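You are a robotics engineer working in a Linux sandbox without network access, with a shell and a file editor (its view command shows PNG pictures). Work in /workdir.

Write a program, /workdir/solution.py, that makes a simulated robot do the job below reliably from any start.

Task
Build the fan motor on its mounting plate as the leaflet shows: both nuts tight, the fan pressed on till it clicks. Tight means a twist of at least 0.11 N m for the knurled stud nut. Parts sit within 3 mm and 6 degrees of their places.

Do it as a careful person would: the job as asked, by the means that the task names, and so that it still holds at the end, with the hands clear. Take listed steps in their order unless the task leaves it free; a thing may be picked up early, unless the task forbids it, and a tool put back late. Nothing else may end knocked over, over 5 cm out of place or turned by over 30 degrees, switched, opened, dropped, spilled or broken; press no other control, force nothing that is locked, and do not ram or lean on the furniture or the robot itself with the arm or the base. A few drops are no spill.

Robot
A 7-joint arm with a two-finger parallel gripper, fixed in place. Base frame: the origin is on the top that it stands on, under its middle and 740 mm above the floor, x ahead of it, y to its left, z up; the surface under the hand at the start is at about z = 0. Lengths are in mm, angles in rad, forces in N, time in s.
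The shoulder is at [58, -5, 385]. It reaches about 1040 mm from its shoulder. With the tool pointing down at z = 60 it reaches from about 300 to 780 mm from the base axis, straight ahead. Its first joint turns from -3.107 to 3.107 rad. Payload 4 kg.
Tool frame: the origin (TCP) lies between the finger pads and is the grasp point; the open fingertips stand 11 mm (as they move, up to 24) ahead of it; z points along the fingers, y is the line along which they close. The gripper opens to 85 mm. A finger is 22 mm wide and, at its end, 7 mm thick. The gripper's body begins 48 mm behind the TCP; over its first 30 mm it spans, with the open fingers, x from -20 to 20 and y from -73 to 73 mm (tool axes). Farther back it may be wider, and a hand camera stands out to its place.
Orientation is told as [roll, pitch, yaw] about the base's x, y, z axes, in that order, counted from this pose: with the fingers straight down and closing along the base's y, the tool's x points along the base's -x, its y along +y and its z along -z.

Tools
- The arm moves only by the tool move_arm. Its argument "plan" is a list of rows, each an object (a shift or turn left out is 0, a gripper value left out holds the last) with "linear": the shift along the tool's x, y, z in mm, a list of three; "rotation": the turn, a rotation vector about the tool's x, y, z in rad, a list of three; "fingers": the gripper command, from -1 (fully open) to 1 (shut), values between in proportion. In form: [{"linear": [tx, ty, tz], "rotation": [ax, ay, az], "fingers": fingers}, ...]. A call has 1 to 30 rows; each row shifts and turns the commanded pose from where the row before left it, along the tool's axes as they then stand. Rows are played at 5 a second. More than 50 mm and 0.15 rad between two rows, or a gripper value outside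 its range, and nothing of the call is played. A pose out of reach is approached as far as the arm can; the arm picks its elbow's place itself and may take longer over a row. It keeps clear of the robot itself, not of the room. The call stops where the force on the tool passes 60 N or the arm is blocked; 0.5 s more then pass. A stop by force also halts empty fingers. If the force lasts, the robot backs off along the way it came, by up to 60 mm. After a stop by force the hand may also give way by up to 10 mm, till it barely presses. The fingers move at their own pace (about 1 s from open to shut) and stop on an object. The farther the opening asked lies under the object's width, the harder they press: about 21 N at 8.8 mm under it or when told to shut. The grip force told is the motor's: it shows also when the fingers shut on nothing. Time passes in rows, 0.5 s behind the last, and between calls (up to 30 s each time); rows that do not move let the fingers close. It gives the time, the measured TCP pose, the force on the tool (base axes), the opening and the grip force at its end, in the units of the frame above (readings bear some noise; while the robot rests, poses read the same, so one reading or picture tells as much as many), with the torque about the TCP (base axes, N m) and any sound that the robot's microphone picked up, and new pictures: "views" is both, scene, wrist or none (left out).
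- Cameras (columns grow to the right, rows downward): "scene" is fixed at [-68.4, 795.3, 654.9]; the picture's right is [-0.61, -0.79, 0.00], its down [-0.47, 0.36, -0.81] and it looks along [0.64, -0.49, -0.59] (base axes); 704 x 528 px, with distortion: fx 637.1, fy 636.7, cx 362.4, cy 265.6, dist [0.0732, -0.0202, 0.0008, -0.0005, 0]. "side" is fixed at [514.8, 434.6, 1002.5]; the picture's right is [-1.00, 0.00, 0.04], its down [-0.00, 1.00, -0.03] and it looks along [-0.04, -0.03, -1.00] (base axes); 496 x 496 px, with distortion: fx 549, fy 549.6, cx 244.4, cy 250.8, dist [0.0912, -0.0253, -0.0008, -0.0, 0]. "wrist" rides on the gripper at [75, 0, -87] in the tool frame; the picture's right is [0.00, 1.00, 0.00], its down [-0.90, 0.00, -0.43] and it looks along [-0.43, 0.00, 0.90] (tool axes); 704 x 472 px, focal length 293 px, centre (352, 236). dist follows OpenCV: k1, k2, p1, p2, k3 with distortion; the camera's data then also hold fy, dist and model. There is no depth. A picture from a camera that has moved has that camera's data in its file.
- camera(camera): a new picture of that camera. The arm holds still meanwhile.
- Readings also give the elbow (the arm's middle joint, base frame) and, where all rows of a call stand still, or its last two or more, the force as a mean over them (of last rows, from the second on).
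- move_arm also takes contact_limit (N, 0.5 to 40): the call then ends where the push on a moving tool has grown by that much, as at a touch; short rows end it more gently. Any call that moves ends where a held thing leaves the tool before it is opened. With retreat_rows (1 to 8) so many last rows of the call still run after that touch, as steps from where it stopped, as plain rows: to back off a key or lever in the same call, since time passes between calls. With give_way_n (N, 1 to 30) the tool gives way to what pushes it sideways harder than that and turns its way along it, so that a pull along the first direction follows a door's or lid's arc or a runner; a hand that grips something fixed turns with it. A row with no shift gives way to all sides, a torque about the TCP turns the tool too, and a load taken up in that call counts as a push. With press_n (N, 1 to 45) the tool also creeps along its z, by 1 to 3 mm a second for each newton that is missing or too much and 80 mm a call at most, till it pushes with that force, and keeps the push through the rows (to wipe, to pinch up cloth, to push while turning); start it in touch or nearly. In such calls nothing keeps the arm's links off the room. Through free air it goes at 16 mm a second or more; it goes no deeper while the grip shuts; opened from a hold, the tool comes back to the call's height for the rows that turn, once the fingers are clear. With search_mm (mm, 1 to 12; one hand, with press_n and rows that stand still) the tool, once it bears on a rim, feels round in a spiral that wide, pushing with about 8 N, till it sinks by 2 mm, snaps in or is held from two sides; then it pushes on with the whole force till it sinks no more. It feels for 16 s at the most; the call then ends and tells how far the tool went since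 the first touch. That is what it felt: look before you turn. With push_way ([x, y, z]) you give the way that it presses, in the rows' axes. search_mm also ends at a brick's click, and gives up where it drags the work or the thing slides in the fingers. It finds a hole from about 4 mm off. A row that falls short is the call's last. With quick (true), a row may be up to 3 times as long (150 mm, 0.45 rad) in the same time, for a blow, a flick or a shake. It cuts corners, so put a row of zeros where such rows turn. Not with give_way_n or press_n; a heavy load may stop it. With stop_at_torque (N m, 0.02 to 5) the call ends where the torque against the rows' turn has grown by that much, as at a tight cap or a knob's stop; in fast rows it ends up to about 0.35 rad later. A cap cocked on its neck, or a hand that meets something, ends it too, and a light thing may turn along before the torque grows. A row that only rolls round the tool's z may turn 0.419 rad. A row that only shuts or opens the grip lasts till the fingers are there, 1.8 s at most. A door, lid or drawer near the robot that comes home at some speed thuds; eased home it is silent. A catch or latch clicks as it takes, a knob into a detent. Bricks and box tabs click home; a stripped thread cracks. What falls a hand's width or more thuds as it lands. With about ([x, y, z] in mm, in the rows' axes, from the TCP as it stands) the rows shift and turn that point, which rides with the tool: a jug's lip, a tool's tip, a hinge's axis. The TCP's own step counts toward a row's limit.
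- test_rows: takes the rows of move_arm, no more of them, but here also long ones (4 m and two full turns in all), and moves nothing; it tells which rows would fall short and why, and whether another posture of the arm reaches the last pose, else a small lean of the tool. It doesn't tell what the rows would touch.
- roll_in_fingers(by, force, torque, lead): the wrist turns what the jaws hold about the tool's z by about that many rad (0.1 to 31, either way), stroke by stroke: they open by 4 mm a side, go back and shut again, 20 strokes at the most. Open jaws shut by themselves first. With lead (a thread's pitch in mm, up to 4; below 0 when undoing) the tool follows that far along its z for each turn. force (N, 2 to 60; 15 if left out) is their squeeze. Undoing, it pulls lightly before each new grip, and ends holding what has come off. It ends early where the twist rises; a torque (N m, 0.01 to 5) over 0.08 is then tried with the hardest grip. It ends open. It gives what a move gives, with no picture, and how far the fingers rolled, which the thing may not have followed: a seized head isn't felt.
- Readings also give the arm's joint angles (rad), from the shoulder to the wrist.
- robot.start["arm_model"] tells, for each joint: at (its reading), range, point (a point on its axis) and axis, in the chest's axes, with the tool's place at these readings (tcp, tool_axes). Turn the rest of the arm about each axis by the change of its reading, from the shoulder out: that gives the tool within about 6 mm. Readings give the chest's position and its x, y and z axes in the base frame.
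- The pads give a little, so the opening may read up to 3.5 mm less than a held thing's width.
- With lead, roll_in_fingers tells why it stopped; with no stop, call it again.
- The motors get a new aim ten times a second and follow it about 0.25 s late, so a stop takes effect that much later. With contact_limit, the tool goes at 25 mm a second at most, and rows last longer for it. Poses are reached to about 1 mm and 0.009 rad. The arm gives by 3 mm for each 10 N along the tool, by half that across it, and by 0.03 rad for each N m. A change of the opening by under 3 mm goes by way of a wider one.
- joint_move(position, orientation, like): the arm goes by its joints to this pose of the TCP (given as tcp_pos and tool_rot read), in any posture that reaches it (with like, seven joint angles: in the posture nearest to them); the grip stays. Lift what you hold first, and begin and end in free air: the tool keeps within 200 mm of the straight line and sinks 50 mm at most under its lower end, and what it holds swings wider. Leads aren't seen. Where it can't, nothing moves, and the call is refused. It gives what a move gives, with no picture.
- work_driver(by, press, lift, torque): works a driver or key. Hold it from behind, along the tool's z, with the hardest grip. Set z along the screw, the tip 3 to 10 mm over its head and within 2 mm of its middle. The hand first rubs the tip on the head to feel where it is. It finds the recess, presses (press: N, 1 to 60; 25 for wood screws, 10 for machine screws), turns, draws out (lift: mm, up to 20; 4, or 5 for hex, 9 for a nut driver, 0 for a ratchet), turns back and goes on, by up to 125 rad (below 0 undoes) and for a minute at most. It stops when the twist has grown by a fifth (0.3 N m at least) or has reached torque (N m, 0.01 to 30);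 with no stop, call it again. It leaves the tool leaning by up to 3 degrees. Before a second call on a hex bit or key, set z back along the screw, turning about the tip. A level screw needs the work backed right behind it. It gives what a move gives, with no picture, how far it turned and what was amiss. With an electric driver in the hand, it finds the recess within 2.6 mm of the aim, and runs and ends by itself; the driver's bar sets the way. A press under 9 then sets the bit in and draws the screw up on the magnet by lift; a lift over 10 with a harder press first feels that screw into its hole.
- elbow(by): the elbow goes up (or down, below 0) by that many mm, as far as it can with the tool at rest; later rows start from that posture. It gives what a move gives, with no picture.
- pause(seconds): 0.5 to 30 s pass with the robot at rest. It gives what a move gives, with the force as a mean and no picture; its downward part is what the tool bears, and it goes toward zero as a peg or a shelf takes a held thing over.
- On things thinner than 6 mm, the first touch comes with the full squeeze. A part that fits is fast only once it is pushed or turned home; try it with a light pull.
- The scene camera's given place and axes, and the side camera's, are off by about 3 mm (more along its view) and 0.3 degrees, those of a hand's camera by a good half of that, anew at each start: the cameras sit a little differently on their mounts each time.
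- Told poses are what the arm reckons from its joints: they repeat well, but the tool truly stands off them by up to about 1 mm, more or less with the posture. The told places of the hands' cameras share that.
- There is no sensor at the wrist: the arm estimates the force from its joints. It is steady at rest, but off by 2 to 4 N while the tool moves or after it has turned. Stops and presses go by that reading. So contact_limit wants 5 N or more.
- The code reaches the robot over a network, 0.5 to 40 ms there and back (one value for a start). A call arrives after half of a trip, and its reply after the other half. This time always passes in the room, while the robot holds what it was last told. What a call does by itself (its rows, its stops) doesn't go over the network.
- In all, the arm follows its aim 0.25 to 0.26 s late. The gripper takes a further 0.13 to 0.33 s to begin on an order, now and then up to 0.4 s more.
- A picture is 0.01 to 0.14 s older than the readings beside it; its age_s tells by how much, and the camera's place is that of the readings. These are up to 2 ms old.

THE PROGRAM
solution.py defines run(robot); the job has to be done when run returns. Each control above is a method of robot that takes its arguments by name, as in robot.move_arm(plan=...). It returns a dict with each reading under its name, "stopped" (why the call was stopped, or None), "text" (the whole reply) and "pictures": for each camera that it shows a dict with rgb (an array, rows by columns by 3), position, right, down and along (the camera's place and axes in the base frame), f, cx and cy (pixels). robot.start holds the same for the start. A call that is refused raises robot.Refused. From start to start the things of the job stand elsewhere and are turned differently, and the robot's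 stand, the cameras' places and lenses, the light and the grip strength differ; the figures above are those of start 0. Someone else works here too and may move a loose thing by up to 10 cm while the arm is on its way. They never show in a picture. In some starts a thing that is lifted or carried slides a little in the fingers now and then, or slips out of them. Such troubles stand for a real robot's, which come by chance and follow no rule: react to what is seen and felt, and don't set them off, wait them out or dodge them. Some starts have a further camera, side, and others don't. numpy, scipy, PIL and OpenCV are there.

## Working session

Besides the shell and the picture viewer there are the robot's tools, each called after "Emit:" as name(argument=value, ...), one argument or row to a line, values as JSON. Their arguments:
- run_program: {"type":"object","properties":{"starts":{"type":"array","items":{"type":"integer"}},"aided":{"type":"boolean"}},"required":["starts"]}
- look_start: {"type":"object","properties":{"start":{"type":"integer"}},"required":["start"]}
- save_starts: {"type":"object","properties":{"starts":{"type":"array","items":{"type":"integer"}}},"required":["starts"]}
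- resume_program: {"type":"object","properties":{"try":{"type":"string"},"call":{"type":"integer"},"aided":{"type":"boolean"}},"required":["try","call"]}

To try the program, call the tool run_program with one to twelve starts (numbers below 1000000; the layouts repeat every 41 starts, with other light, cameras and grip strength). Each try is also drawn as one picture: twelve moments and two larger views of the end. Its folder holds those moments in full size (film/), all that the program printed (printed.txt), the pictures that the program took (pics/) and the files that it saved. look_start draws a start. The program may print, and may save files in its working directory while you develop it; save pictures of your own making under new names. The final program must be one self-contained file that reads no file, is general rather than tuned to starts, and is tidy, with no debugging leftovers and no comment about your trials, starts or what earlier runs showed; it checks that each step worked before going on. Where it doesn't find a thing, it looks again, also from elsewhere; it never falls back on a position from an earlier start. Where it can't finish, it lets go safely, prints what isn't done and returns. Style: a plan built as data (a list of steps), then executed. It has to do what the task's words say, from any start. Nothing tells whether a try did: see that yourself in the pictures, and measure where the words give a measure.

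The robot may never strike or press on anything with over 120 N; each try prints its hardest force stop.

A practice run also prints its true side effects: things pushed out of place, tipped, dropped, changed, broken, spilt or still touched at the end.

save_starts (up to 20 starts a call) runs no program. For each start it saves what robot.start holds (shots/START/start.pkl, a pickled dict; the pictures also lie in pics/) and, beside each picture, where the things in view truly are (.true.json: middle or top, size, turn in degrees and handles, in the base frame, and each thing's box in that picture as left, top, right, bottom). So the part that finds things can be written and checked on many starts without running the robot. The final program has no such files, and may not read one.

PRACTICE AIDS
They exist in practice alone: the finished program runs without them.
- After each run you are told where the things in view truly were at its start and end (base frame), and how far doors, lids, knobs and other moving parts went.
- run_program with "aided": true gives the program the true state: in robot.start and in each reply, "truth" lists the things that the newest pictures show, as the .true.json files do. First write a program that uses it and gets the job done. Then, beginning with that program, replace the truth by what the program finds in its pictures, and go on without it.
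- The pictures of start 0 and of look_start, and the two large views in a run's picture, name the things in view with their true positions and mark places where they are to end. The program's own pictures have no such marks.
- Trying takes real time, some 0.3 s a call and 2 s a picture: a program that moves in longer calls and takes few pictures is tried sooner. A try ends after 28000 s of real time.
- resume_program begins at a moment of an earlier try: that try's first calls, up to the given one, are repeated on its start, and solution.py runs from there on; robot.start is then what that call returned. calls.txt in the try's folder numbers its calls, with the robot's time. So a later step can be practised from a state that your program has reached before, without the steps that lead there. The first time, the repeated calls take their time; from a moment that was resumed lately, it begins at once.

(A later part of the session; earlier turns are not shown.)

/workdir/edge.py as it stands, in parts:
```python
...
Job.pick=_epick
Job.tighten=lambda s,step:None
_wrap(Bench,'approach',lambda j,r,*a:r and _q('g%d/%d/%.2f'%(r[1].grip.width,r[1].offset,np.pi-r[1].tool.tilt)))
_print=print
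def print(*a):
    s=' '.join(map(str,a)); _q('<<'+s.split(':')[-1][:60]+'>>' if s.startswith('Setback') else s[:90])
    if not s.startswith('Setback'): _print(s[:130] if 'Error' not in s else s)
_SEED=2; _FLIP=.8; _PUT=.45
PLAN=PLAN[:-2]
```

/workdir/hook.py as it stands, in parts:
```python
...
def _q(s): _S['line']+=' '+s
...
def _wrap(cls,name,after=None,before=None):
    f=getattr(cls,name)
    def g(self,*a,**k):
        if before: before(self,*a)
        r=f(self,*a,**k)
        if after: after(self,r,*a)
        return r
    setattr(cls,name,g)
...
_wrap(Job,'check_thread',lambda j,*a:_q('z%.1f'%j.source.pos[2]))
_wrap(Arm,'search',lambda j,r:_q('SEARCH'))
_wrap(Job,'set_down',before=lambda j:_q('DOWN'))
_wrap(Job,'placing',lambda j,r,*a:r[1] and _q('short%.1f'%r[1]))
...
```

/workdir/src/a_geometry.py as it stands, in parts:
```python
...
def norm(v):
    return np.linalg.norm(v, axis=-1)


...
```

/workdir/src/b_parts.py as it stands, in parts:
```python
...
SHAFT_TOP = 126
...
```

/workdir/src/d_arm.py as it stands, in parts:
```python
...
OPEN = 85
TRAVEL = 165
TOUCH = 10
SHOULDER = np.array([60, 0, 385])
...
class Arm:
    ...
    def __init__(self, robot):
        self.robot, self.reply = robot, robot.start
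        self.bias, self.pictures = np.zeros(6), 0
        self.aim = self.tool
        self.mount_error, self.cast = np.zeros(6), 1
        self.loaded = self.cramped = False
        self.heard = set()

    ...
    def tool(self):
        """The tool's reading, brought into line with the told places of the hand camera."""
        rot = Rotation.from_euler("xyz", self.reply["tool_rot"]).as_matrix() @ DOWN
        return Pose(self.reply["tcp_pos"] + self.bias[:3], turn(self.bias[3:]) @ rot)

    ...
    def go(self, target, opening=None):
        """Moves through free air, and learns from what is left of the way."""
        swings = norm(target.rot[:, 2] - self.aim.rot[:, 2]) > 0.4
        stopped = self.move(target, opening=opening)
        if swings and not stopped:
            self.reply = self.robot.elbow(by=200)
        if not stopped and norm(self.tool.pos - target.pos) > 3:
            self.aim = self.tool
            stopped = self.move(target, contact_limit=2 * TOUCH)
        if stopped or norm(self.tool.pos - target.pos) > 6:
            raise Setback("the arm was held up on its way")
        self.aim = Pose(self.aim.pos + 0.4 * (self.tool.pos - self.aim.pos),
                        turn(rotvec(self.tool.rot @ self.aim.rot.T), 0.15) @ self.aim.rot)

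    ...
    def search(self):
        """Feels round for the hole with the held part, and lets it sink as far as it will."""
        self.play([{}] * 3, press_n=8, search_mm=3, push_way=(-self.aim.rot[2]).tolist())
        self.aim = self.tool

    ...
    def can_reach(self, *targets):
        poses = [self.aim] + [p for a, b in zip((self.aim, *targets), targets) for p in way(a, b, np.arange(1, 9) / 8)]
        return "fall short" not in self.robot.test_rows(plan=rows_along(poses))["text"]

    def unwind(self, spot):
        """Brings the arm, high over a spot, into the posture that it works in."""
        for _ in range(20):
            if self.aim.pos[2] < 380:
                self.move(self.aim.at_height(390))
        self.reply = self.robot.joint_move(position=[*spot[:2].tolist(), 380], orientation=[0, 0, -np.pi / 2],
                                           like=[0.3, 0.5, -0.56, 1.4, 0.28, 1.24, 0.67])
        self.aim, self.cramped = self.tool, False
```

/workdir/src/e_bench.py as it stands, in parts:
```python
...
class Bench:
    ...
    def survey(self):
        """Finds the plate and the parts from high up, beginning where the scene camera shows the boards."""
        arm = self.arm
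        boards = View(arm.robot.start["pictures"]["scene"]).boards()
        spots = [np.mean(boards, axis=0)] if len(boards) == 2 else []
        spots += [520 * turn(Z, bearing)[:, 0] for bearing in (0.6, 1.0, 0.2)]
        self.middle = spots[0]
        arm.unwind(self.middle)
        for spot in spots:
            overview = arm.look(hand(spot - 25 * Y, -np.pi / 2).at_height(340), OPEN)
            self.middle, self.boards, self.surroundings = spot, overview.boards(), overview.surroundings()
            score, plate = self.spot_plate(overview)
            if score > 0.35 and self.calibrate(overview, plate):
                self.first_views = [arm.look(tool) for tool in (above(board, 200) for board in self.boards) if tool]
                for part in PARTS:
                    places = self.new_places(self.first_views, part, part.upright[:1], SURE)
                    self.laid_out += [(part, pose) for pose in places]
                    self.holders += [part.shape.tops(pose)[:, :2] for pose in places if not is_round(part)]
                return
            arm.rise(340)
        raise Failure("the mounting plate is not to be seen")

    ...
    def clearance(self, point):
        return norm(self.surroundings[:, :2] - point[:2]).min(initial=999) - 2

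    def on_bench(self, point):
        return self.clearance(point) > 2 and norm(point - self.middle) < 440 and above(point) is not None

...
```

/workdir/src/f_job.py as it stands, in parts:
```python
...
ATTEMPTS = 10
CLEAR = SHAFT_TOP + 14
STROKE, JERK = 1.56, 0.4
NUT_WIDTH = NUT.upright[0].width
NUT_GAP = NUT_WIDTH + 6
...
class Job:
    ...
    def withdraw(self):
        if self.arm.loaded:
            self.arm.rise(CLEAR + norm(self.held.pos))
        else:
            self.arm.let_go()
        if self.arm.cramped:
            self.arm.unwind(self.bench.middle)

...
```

View /workdir/v/sur.png

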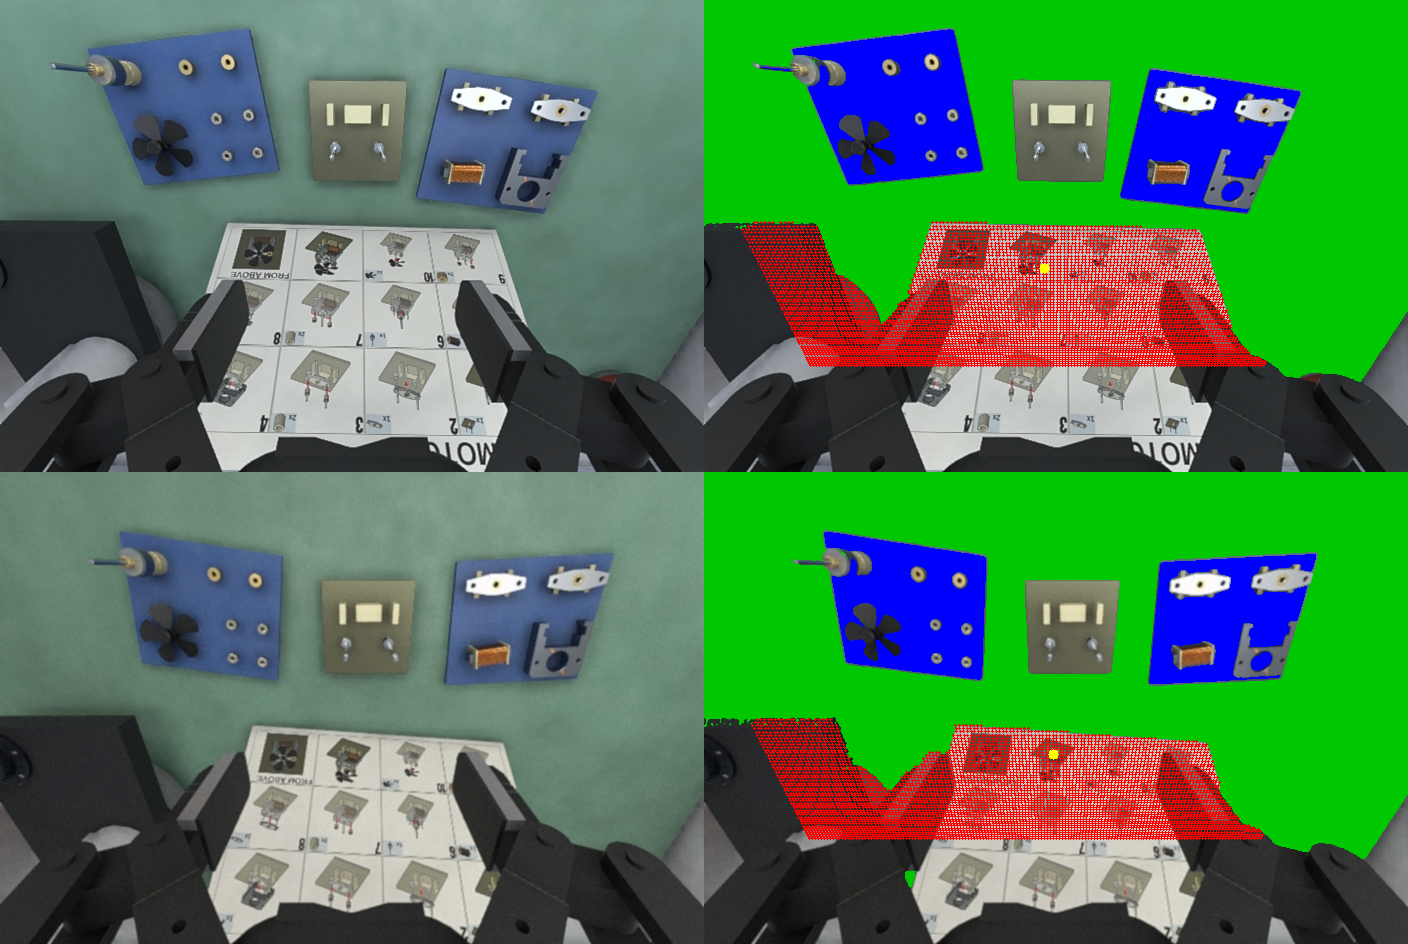

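```bash
cd /workdir && grep -n "11nut_mount#9[4-9]" runs/036_start77/trace.txt; a=$(grep -n "11nut_mount#95" runs/036_start77/trace.txt | cut -d: -f1); sed -n "$a,+28p" runs/036_start77/trace.txt | cut -c1-260
```

```text
574:590 pic 11nut_mount#94
577:592 pic 11nut_mount#95
579:594 pic 11nut_mount#96
584:600 pic 11nut_mount#97
630:645 pic 11nut_mount#98
633:647 pic 11nut_mount#99
592 pic 11nut_mount#95
593 808.0 3  [462.0, 539.4, 165.1] [-0.004, 0.0, 0.0] e [ 0.  -0.2  0.1] F [-1.4, -0.3, -2.7] [0.11, -0.38, -0.14] w 85.2 0.1 el 575 [ 0.  -0.   1.2  2.2] 
594 pic 11nut_mount#96
596 815.1 30  [433.1, 456.8, 164.8] [-0.002, 0.867, -2.635] e [ 1.6  2.1 -0.2] F [-4.5, 0.5, -6.2] [0.01, -1.07, -0.63] w 26.5 0.0 el 579 [-0.9 -0.9 -1.3  0.8] 
597 816.7 5  [432.0, 454.7, 165.3] [-0.005, 0.902, -2.728] e [0.5 0.  0.3] F [-6.0, 0.1, -5.4] [-0.06, -1.25, -0.56] w 26.5 0.0 el 568 [-0.9 -0.9 -1.4  0.7] 
598 818.6 0 {'by': 200} [431.7, 454.5, 165.0] [-0.004, 0.902, -2.726] e [ 0.2 -0.2  0. ] F [-4.3, 3.5, -5.7] [-0.37, -0.98, -0.82] w 26.5 0.2 el 655 [-0.3 -0.9 -0.9  0.4] ['out of reach, approached as far as the arm can: row 1']
599 820.2 5  [431.4, 454.8, 66.7] [-0.003, 0.9, -2.726] e [-0.1  0.1 -0.1] F [-4.2, 1.9, -4.2] [-0.15, -0.92, -0.67] w 26.5 0.1 el 564 [-0.2 -0.8 -1.   0.2] 
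600 pic 11nut_mount#97
602 821.8 4  [431.5, 454.8, 67.0] [-0.003, 0.9, -2.728] e [ 0.2 -0.1  0.2] F [-4.8, 1.7, -4.9] [-0.06, -1.03, -0.64] w 26.5 0.0 el 564 [-0.2 -0.8 -1.   0.2] 
603 824.1 9 {'contact_limit': 10} [432.1, 455.0, 26.1] [-0.004, 0.902, -2.728] e [ 0.8  0.1 -0.2] F [0.3, -1.1, -0.2] [-0.02, -0.01, 0.12] w 26.5 0.1 el 523 [-0.2 -0.8 -1.1  0.2] 
604 825.9 1  [432.1, 455.0, 26.0] [-0.004, 0.902, -2.728] e [ 0.8  0.1 -0.3] F [0.3, -1.3, -0.5] [0.04, -0.02, 0.09] w 16.0 24.5 el 523 [-0.2 -0.8 -1.1  0.2] 
605 827.4 5  [431.8, 455.0, 51.7] [-0.006, 0.902, -2.728] e [0.5 0.1 0.4] F [0.4, -1.0, -0.9] [-0.16, -0.01, -0.04] w 16.0 24.5 el 548 [-0.2 -0.8 -1.1  0.2] 
606 828.9 5  [431.3, 454.7, 164.8] [-0.004, 0.9, -2.726] e [ 0.  -0.2  0.1] F [0.1, -0.1, -1.2] [-0.16, -0.01, -0.23] w 16.0 24.4 el 655 [-0.3 -1.  -0.9  0.4] 
607 830.8 6  [317.5, 357.3, 164.6] [-0.004, 0.902, -2.726] e [ 0.6  0.2 -0.1] F [-1.1, 0.2, -1.6] [-0.07, -0.35, -0.06] w 16.0 25.1 el 652 [-0.4 -1.  -1.2  0. ] 
608 832.4 5  [317.3, 357.8, 39.7] [-0.005, 0.903, -2.728] e [ 0.4  0.7 -0.8] F [0.2, -1.2, 1.0] [-0.2, 0.31, 0.16] w 16.0 24.7 el 497 [-0.3 -0.8 -1.4 -0.2] 
609 833.3 2 {'contact_limit': 10} [316.9, 356.8, 33.8] [0.0, 0.906, -2.726] e [ 0.  -0.3  3.3] F [-1.1, 0.0, 6.1] [-0.06, -0.23, -0.16] w 16.0 24.5 el 490 [-0.3 -0.8 -1.4 -0.2] 
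610 834.0 1  [317.0, 356.9, 33.9] [-0.003, 0.903, -2.728] e [ 0.1 -0.2  0.1] F [-1.6, 1.4, 0.3] [0.06, -0.16, -0.14] w 16.0 25.0 el 490 [-0.3 -0.8 -1.4 -0.2] 
611 835.2 1  [316.9, 356.8, 33.8] [-0.003, 0.903, -2.728] e [ 0.  -0.3  0. ] F [-2.3, 1.0, -0.6] [0.05, -0.19, -0.14] w 21.2 0.2 el 490 [-0.3 -0.8 -1.4 -0.2] 
612 836.3 3  [317.0, 356.8, 53.7] [-0.003, 0.9, -2.726] e [ 0.1 -0.3 -0.1] F [-0.3, 0.9, -3.8] [0.07, -0.45, -0.46] w 21.2 0.1 el 515 [-0.3 -0.8 -1.4 -0.2] 
613 837.6 4  [316.5, 356.8, 165.6] [-0.003, 0.9, -2.726] e [-0.4 -0.3  0.6] F [-1.9, -0.4, -3.3] [0.34, -0.58, -0.22] w 21.2 0.1 el 652 [-0.4 -1.  -1.2  0. ] 
614 838.4 1  [316.5, 357.3, 165.2] [-0.003, 0.902, -2.726] e [-0.2  0.3 -0.4] F [-2.5, 0.1, -2.9] [0.3, -0.63, -0.28] w 20.8 0.2 el 652 [-0.4 -1.  -1.2  0. ] 
615 839.3 1  [316.5, 357.2, 165.2] [-0.003, 0.902, -2.726] e [-0.2  0.2 -0.4] F [-2.3, 0.4, -3.0] [0.29, -0.64, -0.28] w 26.0 0.1 el 652 [-0.4 -1.  -1.2  0. ] 
616 840.4 3  [316.4, 357.1, 185.5] [-0.003, 0.902, -2.726] e [-0.3  0.1 -0.1] F [-1.0, 1.3, -2.8] [0.08, -0.52, -0.22] w 26.0 0.1 el 676 [-0.4 -1.1 -1.2  0.1] 
===== 11nut_mount
617 841.6 3  [316.4, 356.9, 199.3] [-0.003, 0.902, -2.726] e [-0.3 -0.1 -0.7] F [-1.3, 0.2, -2.9] [0.17, -0.65, -0.17] w 26.0 0.1 el 693 [-0.4 -1.1 -1.2  0.1] 
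618 848.3 30  [348.1, 352.8, 199.8] [-0.002, 0.441, -1.334] e [-30.7   4.   -0.2] F [0.8, 0.2, -1.1] [0.23, -0.06, 0.12] w 84.8 0.0 el 396 [-1.8 -1.7 -1.4  3.1] ['out of reach, approached as far as the arm can: row 18 (row 18: joint 7 at its end (1 is at the s
619 849.5 5  [356.1, 352.6, 212.3] [0.05, 0.431, -1.278] e [ 8.  -0.2 12.5] F [1.7, -2.1, -1.8] [0.65, 0.08, 0.05] w 84.8 0.0 el 321 [-2.1 -1.6 -1.7  3.1] ['the upper arm leant on something, up to 53 N', 'hardest press of base, trunk or arm so far: 52 N', 'sto
620 850.2 1  [357.3, 352.2, 214.0] [0.058, 0.429, -1.276] e [ 1.2 -0.4  1.7] F [1.7, -2.0, -1.6] [0.63, 0.09, 0.02] w 84.8 0.1 el 323 [-2.1 -1.6 -1.7  3.1] ['the upper arm leant on something, up to 33 N', 'hardest press of base, trunk or arm so far: 52 N', 'st
621 850.9 1  [357.3, 352.2, 214.1] [0.058, 0.429, -1.276] e [ 1.2 -0.4  1.8] F [1.5, -2.2, -1.7] [0.64, 0.06, 0.0] w 84.8 0.0 el 323 [-2.1 -1.6 -1.7  3.1] ['the upper arm leant on something, up to 16 N', 'hardest press of base, trunk or arm so far: 52 N', 'sto
```

```bash
cd /workdir && grep -l "leant" runs/0[2-4]*/trace.txt; echo; grep -c "out of reach.*row [0-9]* (" runs/0{27,36,40}*/trace.txt | grep -v ":0"; python3 - <<'E'
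import glob,re
for f in sorted(glob.glob('runs/0[2-4]*/trace.txt')):
    if f[5:8] not in('025','027','036','040'): continue
    neg=False;out=[]
    for l in open(f):
        m=re.search(r'el (\d+) \[([^\]]*)\]',l)
        if not m: continue
        j=[float(x) for x in m[2].split()]; el=int(m[1])
        if j[2]<0 and not neg: neg=True; out.append([l.split()[0],999,False])
        if neg: out[-1][1]=min(out[-1][1],el); out[-1][2]|=('at its end' in l)
        if j[2]>0.2: neg=False
    if out: print(f,out)
E
```

```text
runs/024_start45/trace.txt
runs/036_start77/trace.txt

runs/036_start77/trace.txt:22
runs/040_start80/trace.txt:12
runs/025_start47/trace.txt [['240', 528, False]]
runs/025_start51/trace.txt [['104', 469, False]]
runs/025_start53/trace.txt [['280', 602, False], ['302', 595, False], ['339', 500, False], ['349', 579, False]]
runs/025_start58/trace.txt [['70', 392, True]]
runs/027_start72/trace.txt [['191', 482, False], ['214', 535, False], ['232', 592, False]]
runs/027_start73/trace.txt [['193', 541, False], ['226', 529, False], ['244', 562, False]]
runs/027_start75/trace.txt [['184', 616, False]]
runs/027_start77/trace.txt [['216', 555, False], ['268', 535, False]]
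runs/027_start80/trace.txt [['254', 536, False]]
runs/027_start81/trace.txt [['185', 556, False], ['220', 491, False], ['244', 533, False], ['262', 602, False]]
runs/027_start82/trace.txt [['251', 418, False]]
runs/036_start72/trace.txt [['261', 656, False], ['321', 616, False]]
runs/036_start73/trace.txt [['104', 452, False]]
runs/036_start75/trace.txt [['108', 495, False], ['216', 530, False], ['397', 572, False], ['431', 494, False], ['462', 527, False], ['475', 535, False]]
runs/036_start76/trace.txt [['312', 527, False], ['351', 507, False], ['382', 501, False]]
runs/036_start77/trace.txt [['141', 512, False], ['596', 321, True]]
runs/036_start78/trace.txt [['299', 543, False], ['346', 522, False], ['359', 576, False]]
runs/040_start71/trace.txt [['110', 497, False], ['419', 525, False]]
runs/040_start76/trace.txt [['135', 501, False], ['148', 501, False], ['373', 523, False]]
runs/040_start79/trace.txt [['131', 577, False], ['277', 471, False], ['388', 525, False]]
runs/040_start80/trace.txt [['108', 525, False], ['308', 513, False], ['334', 371, True], ['489', 532, False]]
runs/040_start81/trace.txt [['319', 531, False]]
```

```bash
cd /workdir && awk '$1>=300 && $1<=400' runs/040_start80/trace.txt | grep -v " pic " | sed -E 's/ e \[[^]]*\] F \[[^]]*\] \[[^]]*\]//' | cut -c1-230 | head -90
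```

```text
300 423.1 3  [375.8, 313.4, 200.0] [0.0, -0.002, -0.004] w 23.2 0.1 el 728 [-0.4  0.4  0.8  2. ] 
301 424.4 4  [412.1, 309.8, 199.6] [0.002, 0.0, -0.002] w 85.1 0.1 el 717 [-0.4  0.4  0.8  2.1] 
303 428.3 4  [381.1, 313.4, 165.1] [0.002, -0.002, -0.002] w 85.1 0.1 el 711 [-0.4  0.4  0.7  2. ] 
305 429.7 3  [381.3, 392.9, 164.9] [0.0, -0.002, -0.002] w 85.1 0.0 el 684 [-0.4  0.4  0.8  2. ] 
308 438.5 30  [355.2, 322.0, 164.9] [0.0, 0.787, -2.74] w 22.8 0.1 el 627 [-0.8 -1.  -1.4  0.4] 
309 441.0 10  [351.4, 312.7, 165.2] [0.0, 0.899, -3.134] w 22.8 0.0 el 599 [-0.8 -1.4 -1.6  0.1] 
310 442.7 0 {'by': 200} [351.3, 312.6, 165.1] [0.0, 0.899, -3.133] w 22.8 0.1 el 663 [-0.3 -1.4 -1.1  0.1] ['out of reach, approached as far as the arm can: row 1']
311 444.2 5  [351.3, 312.0, 66.8] [0.0, 0.899, -3.134] w 22.8 0.0 el 557 [-0.2 -1.2 -1.2 -0.2] 
314 447.9 4  [350.6, 312.8, 67.1] [0.0, 0.899, -3.134] w 22.8 0.0 el 559 [-0.2 -1.3 -1.2 -0.2] 
315 450.3 9 {'contact_limit': 10} [351.4, 312.9, 25.7] [0.0, 0.899, -3.134] w 22.8 0.1 el 513 [-0.2 -1.2 -1.2 -0.2] 
316 451.4 1  [351.3, 312.9, 25.6] [0.0, 0.899, -3.134] w 12.9 20.4 el 513 [-0.2 -1.2 -1.2 -0.2] 
317 452.9 5  [351.5, 312.8, 50.6] [0.0, 0.899, -3.134] w 12.9 20.5 el 539 [-0.2 -1.2 -1.2 -0.2] 
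318 454.4 5  [351.0, 312.8, 165.9] [0.002, 0.899, -3.133] w 12.9 20.7 el 664 [-0.3 -1.4 -1.1  0.1] 
320 461.8 30  [384.1, 306.1, 159.3] [0.0, -0.379, -0.585] w 12.9 20.5 el 711 [0.  0.6 0.7 1.1] 
321 464.8 12  [392.0, 304.0, 157.7] [-0.005, -0.672, 0.003] w 12.9 20.4 el 690 [0.5 1.8 0.3 0.2] 
322 465.9 3  [391.7, 304.1, 135.4] [0.0, -0.677, 0.009] w 12.9 20.7 el 676 [0.4 2.  0.4 0. ] 
324 467.3 3  [391.1, 302.1, 130.5] [-0.002, -0.677, 0.009] w 12.9 21.1 el 673 [ 0.4  2.   0.4 -0. ] 
325 468.4 3  [391.8, 301.9, 127.9] [0.0, -0.677, 0.009] w 12.9 20.7 el 672 [ 0.4  2.   0.4 -0. ] 
326 469.2 1 {'contact_limit': 10} [391.4, 301.7, 124.3] [0.0, -0.677, 0.009] w 12.9 21.1 el 669 [ 0.4  2.   0.4 -0.1] 
327 471.1 7  [391.1, 302.6, 117.1] [0.0, -0.679, 0.01] w 12.9 20.7 el 663 [ 0.3  2.1  0.4 -0.1] 
328 473.1 7 {'contact_limit': 10} [391.1, 302.4, 92.3] [0.002, -0.679, 0.008] w 12.9 21.1 el 641 [ 0.3  2.1  0.5 -0.2] 
329 474.4 4 {'contact_limit': 10} [391.5, 302.8, 88.0] [0.002, -0.677, 0.009] w 12.9 20.6 el 637 [ 0.3  2.1  0.5 -0.2] 
330 475.1 1  [391.5, 302.8, 88.0] [0.002, -0.677, 0.009] w 12.9 20.7 el 638 [ 0.3  2.1  0.5 -0.2] 
331 476.2 1  [391.8, 301.3, 88.2] [0.002, -0.674, 0.002] w 17.9 0.0 el 638 [ 0.3  2.1  0.5 -0.2] 
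332 477.3 3  [391.4, 301.7, 108.8] [0.002, -0.674, 0.002] w 17.9 0.1 el 656 [ 0.3  2.1  0.4 -0.1] 
333 478.4 3  [391.6, 302.3, 165.4] [0.004, -0.674, 0.002] w 17.9 0.1 el 697 [0.6 1.8 0.3 0.2] 
334 480.9 9  [410.5, 301.7, 165.3] [-0.002, -0.005, -0.002] w 84.7 0.1 el 654 [ 1.   2.3 -1.   0. ] 
335 482.9 0 {'by': 200} [410.7, 302.2, 165.8] [-0.003, -0.002, 0.0] w 84.7 0.1 el 710 [ 0.3  2.8 -0.7 -0.4] ['out of reach, approached as far as the arm can: row 1']
337 486.3 13  [722.8, 379.4, 165.8] [0.0, -0.199, -0.004] w 84.7 0.2 el 504 [ 0.6  2.7 -1.3 -0.4] 
340 487.9 4  [739.0, 380.1, 164.9] [-0.002, -0.277, -0.19] w 33.8 0.1 el 490 [ 0.7  2.7 -1.3 -0.7] 
341 489.4 5  [738.9, 379.7, 68.0] [-0.002, -0.277, -0.19] w 33.8 0.1 el 442 [ 0.7  2.6 -1.1 -0.7] 
344 491.3 4  [739.0, 379.5, 68.1] [-0.002, -0.277, -0.19] w 33.8 0.0 el 442 [ 0.7  2.6 -1.1 -0.7] 
345 493.2 7 {'contact_limit': 10} [738.4, 379.8, 36.7] [-0.002, -0.278, -0.199] w 33.8 0.2 el 420 [ 0.7  2.6 -1.1 -0.7] 
346 494.3 1  [738.7, 380.1, 36.9] [-0.005, -0.285, -0.197] w 23.9 20.6 el 420 [ 0.7  2.6 -1.1 -0.7] 
347 495.8 5  [738.3, 379.8, 62.6] [-0.005, -0.285, -0.197] w 23.9 21.4 el 437 [ 0.7  2.6 -1.1 -0.7] 
348 497.2 4  [738.0, 379.7, 161.8] [0.001, -0.281, -0.199] w 23.9 20.7 el 490 [ 0.7  2.6 -1.3 -0.6] 
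350 500.3 12  [436.9, 304.8, 161.5] [-0.002, -0.288, 0.0] w 23.9 20.9 el 701 [ 0.6  2.6 -0.4 -0.3] 
351 501.4 3  [437.3, 304.6, 160.7] [-0.002, -0.286, 0.0] w 23.9 21.1 el 701 [ 0.6  2.6 -0.4 -0.3] 
353 503.4 3  [435.8, 303.0, 155.5] [-0.004, -0.286, 0.0] w 23.9 20.3 el 698 [ 0.6  2.6 -0.4 -0.3] 
354 504.5 3  [435.8, 303.6, 153.5] [-0.002, -0.286, 0.0] w 23.9 20.3 el 698 [ 0.6  2.6 -0.4 -0.3] 
355 505.2 1 {'contact_limit': 10} [436.1, 303.8, 150.1] [-0.002, -0.288, -0.009] w 23.9 20.6 el 694 [ 0.6  2.6 -0.4 -0.3] 
356 507.1 7  [435.4, 304.1, 143.1] [-0.004, -0.286, -0.009] w 23.9 20.5 el 690 [ 0.6  2.6 -0.4 -0.3] 
357 508.4 4 {'contact_limit': 10} [435.7, 304.1, 127.9] [-0.004, -0.286, -0.009] w 23.9 21.2 el 684 [ 0.6  2.6 -0.3 -0.3] 
358 510.3 7  [435.6, 303.8, 120.3] [-0.004, -0.286, -0.009] w 23.9 21.1 el 680 [ 0.6  2.6 -0.3 -0.3] 
359 511.6 4 {'contact_limit': 10} [435.5, 303.6, 104.6] [-0.004, -0.288, -0.009] w 23.9 20.8 el 670 [ 0.5  2.5 -0.3 -0.3] 
360 513.9 9 {'contact_limit': 10} [435.7, 303.8, 101.9] [-0.002, -0.287, -0.009] w 23.9 21.3 el 669 [ 0.5  2.5 -0.3 -0.3] ["stopped in row 9: the force on the tool changed by as much as was asked; the commanded pose now lies on th
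361 515.9 6 {'contact_limit': 10} [435.9, 304.0, 101.9] [-0.002, -0.286, 0.0] w 23.9 21.4 el 670 [ 0.5  2.5 -0.3 -0.2] ["stopped in row 6: the force on the tool changed by as much as was asked; the commanded pose now lies on the r
362 516.6 1  [435.9, 304.0, 101.9] [-0.002, -0.286, 0.0] w 23.9 21.1 el 670 [ 0.5  2.5 -0.3 -0.2] 
363 517.5 1  [435.9, 304.0, 101.8] [-0.002, -0.286, 0.0] w 28.5 0.1 el 670 [ 0.5  2.5 -0.3 -0.2] 
364 518.6 3  [435.5, 303.7, 121.9] [0.0, -0.286, 0.0] w 28.5 0.1 el 681 [ 0.6  2.5 -0.3 -0.3] 
365 519.7 3  [435.3, 304.1, 165.3] [0.0, -0.288, 0.0] w 28.5 0.0 el 702 [ 0.7  2.6 -0.4 -0.3] 
366 521.5 6  [327.3, 383.8, 165.0] [0.002, 0.0, 0.0] w 85.1 0.2 el 692 [ 0.6  2.6 -0.8 -0.5] 
369 523.8 4  [308.4, 381.8, 164.9] [0.002, 0.0, -0.002] w 25.8 0.1 el 698 [ 0.6  2.6 -0.8 -0.5] 
370 525.3 5  [307.3, 381.1, 68.8] [0.002, 0.0, -0.002] w 25.8 0.1 el 644 [ 0.5  2.4 -0.6 -0.4] 
373 526.9 4  [308.1, 382.1, 69.1] [0.002, 0.0, -0.002] w 25.8 0.1 el 643 [ 0.5  2.4 -0.6 -0.4] 
374 528.8 7 {'contact_limit': 10} [308.1, 381.3, 34.6] [0.002, 0.0, -0.002] w 25.8 0.0 el 621 [ 0.4  2.4 -0.5 -0.3] 
375 530.1 1  [308.1, 381.4, 34.6] [0.002, 0.0, -0.002] w 15.6 20.7 el 621 [ 0.4  2.4 -0.5 -0.3] 
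376 531.6 5  [308.2, 381.4, 60.4] [0.002, 0.0, -0.002] w 15.6 20.8 el 638 [ 0.5  2.4 -0.6 -0.3] 
377 533.0 4  [307.9, 381.9, 166.3] [0.0, 0.002, -0.002] w 15.6 20.6 el 699 [ 0.6  2.6 -0.8 -0.5] 
378 534.3 4  [307.5, 382.0, 260.7] [0.002, 0.0, 0.0] w 15.6 20.5 el 736 [ 0.7  2.7 -1.  -0.6] 
379 536.9 7  [459.2, 304.3, 260.9] [-0.003, -0.002, -0.002] w 15.6 20.9 el 714 [ 0.7  2.7 -1.1 -0.3] 
382 539.6 7  [439.3, 458.4, 165.7] [-0.005, -0.002, -0.002] w 15.6 20.9 el 620 [ 0.6  2.6 -1.1 -0.5] 
383 540.9 4  [439.2, 458.5, 61.8] [-0.003, -0.002, -0.002] w 15.6 20.8 el 562 [ 0.6  2.5 -0.9 -0.5] 
384 543.3 13 {'contact_limit': 10} [439.2, 457.8, 38.0] [-0.005, 0.0, -0.002] w 0.0 16.9 el 550 [ 0.5  2.5 -0.9 -0.5] ['stopped in row 10: the held thing left the tool; the commanded pose is now the measured one']
385 544.0 1  [439.3, 457.9, 38.4] [-0.003, -0.002, -0.002] w 0.0 16.5 el 550 [ 0.5  2.5 -0.9 -0.5] 
386 545.1 1  [439.3, 457.9, 38.3] [-0.003, -0.002, -0.002] w 10.6 0.0 el 550 [ 0.5  2.5 -0.9 -0.5] 
387 546.2 3  [438.8, 457.8, 58.5] [-0.003, -0.002, -0.002] w 10.6 0.1 el 563 [ 0.6  2.5 -0.9 -0.5] 
388 547.7 4  [439.5, 457.9, 165.6] [-0.003, -0.002, -0.002] w 10.6 0.0 el 621 [ 0.6  2.6 -1.1 -0.5] 
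389 548.8 3  [439.5, 458.0, 200.2] [-0.003, -0.002, -0.002] w 10.6 0.1 el 634 [ 0.7  2.6 -1.2 -0.5] 
390 550.1 4  [458.8, 420.1, 200.2] [-0.002, -0.002, 0.0] w 81.3 0.0 el 646 [ 0.7  2.6 -1.1 -0.4] 
392 553.8 4  [454.9, 459.4, 164.7] [-0.002, -0.002, 0.0] w 85.1 0.1 el 612 [ 0.6  2.6 -1.1 -0.5] 
394 555.1 3  [454.9, 539.2, 165.1] [-0.003, -0.002, -0.002] w 85.1 0.1 el 561 [ 0.6  2.6 -1.3 -0.7] 
397 557.0 4  [435.0, 458.4, 165.4] [0.002, -0.002, 0.0] w 25.5 0.1 el 624 [ 0.6  2.6 -1.1 -0.5] 
398 558.5 5  [435.9, 458.4, 68.1] [0.002, 0.0, 0.0] w 25.5 0.0 el 569 [ 0.6  2.5 -0.9 -0.5] 
```

```bash
cd /workdir && python3 - <<'E'
import re
def sub(f,a,b):
    s=open(f).read(); assert s.count(a)==1,(f,a,s.count(a)); open(f,'w').write(s.replace(a,b))
sub('src/e_bench.py','return self.clearance(point) > 2 and','return self.clearance(point) > 3 and')
sub('src/e_bench.py','''        self.middle = spots[0]
        arm.unwind(self.middle)
''','''        arm.home = spots[0]
        arm.unwind()
''')
sub('src/f_job.py','self.arm.unwind(self.bench.middle)','self.arm.unwind()')
sub('src/d_arm.py','''    def unwind(self, spot):
        """Brings the arm, high over a spot, into the posture that it works in."""''','''    def unwind(self):
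        """Brings the arm, high over the work, into the posture that it works in."""''')
sub('src/d_arm.py','position=[*spot[:2].tolist(), 380]','position=[*self.home[:2].tolist(), 380]')
sub('src/d_arm.py','''        self.aim = self.tool
        self.mount_error''','''        self.aim, self.home = self.tool, self.tool.pos
        self.mount_error''')
sub('src/d_arm.py','''        swings = norm(target.rot''','''        wrist_bent_back = self.reply["joint angles"][5] < 0
        if wrist_bent_back and target.pos[2] > CLEAR + 15 and not self.can_reach(target):
            self.unwind()
        swings = norm(target.rot''')
sub('src/d_arm.py','TRAVEL = 165\n','CLEAR = SHAFT_TOP + 14\nTRAVEL = 165\n')
sub('src/f_job.py','CLEAR = SHAFT_TOP + 14\n','')
sub('hook.py',"before=lambda j:_q('DOWN')","before=lambda j,*a:_q('DOWN')")
sub('hook.py',"_wrap(Arm,'search'","_wrap(Arm,'unwind',lambda j,r:_q('UNW'))\n_wrap(Arm,'search'")
s=open('edge.py').read().replace("Job.tighten=lambda s,step:None\n","").replace("PLAN=PLAN[:-2]\n","").replace("_FLIP=.8; _PUT=.45","_FLIP=.7; _PUT=0")
open('flip.py','w').write(s)
E
./mk.sh hook.py flip.py
```

```text
1437 solution.py
```

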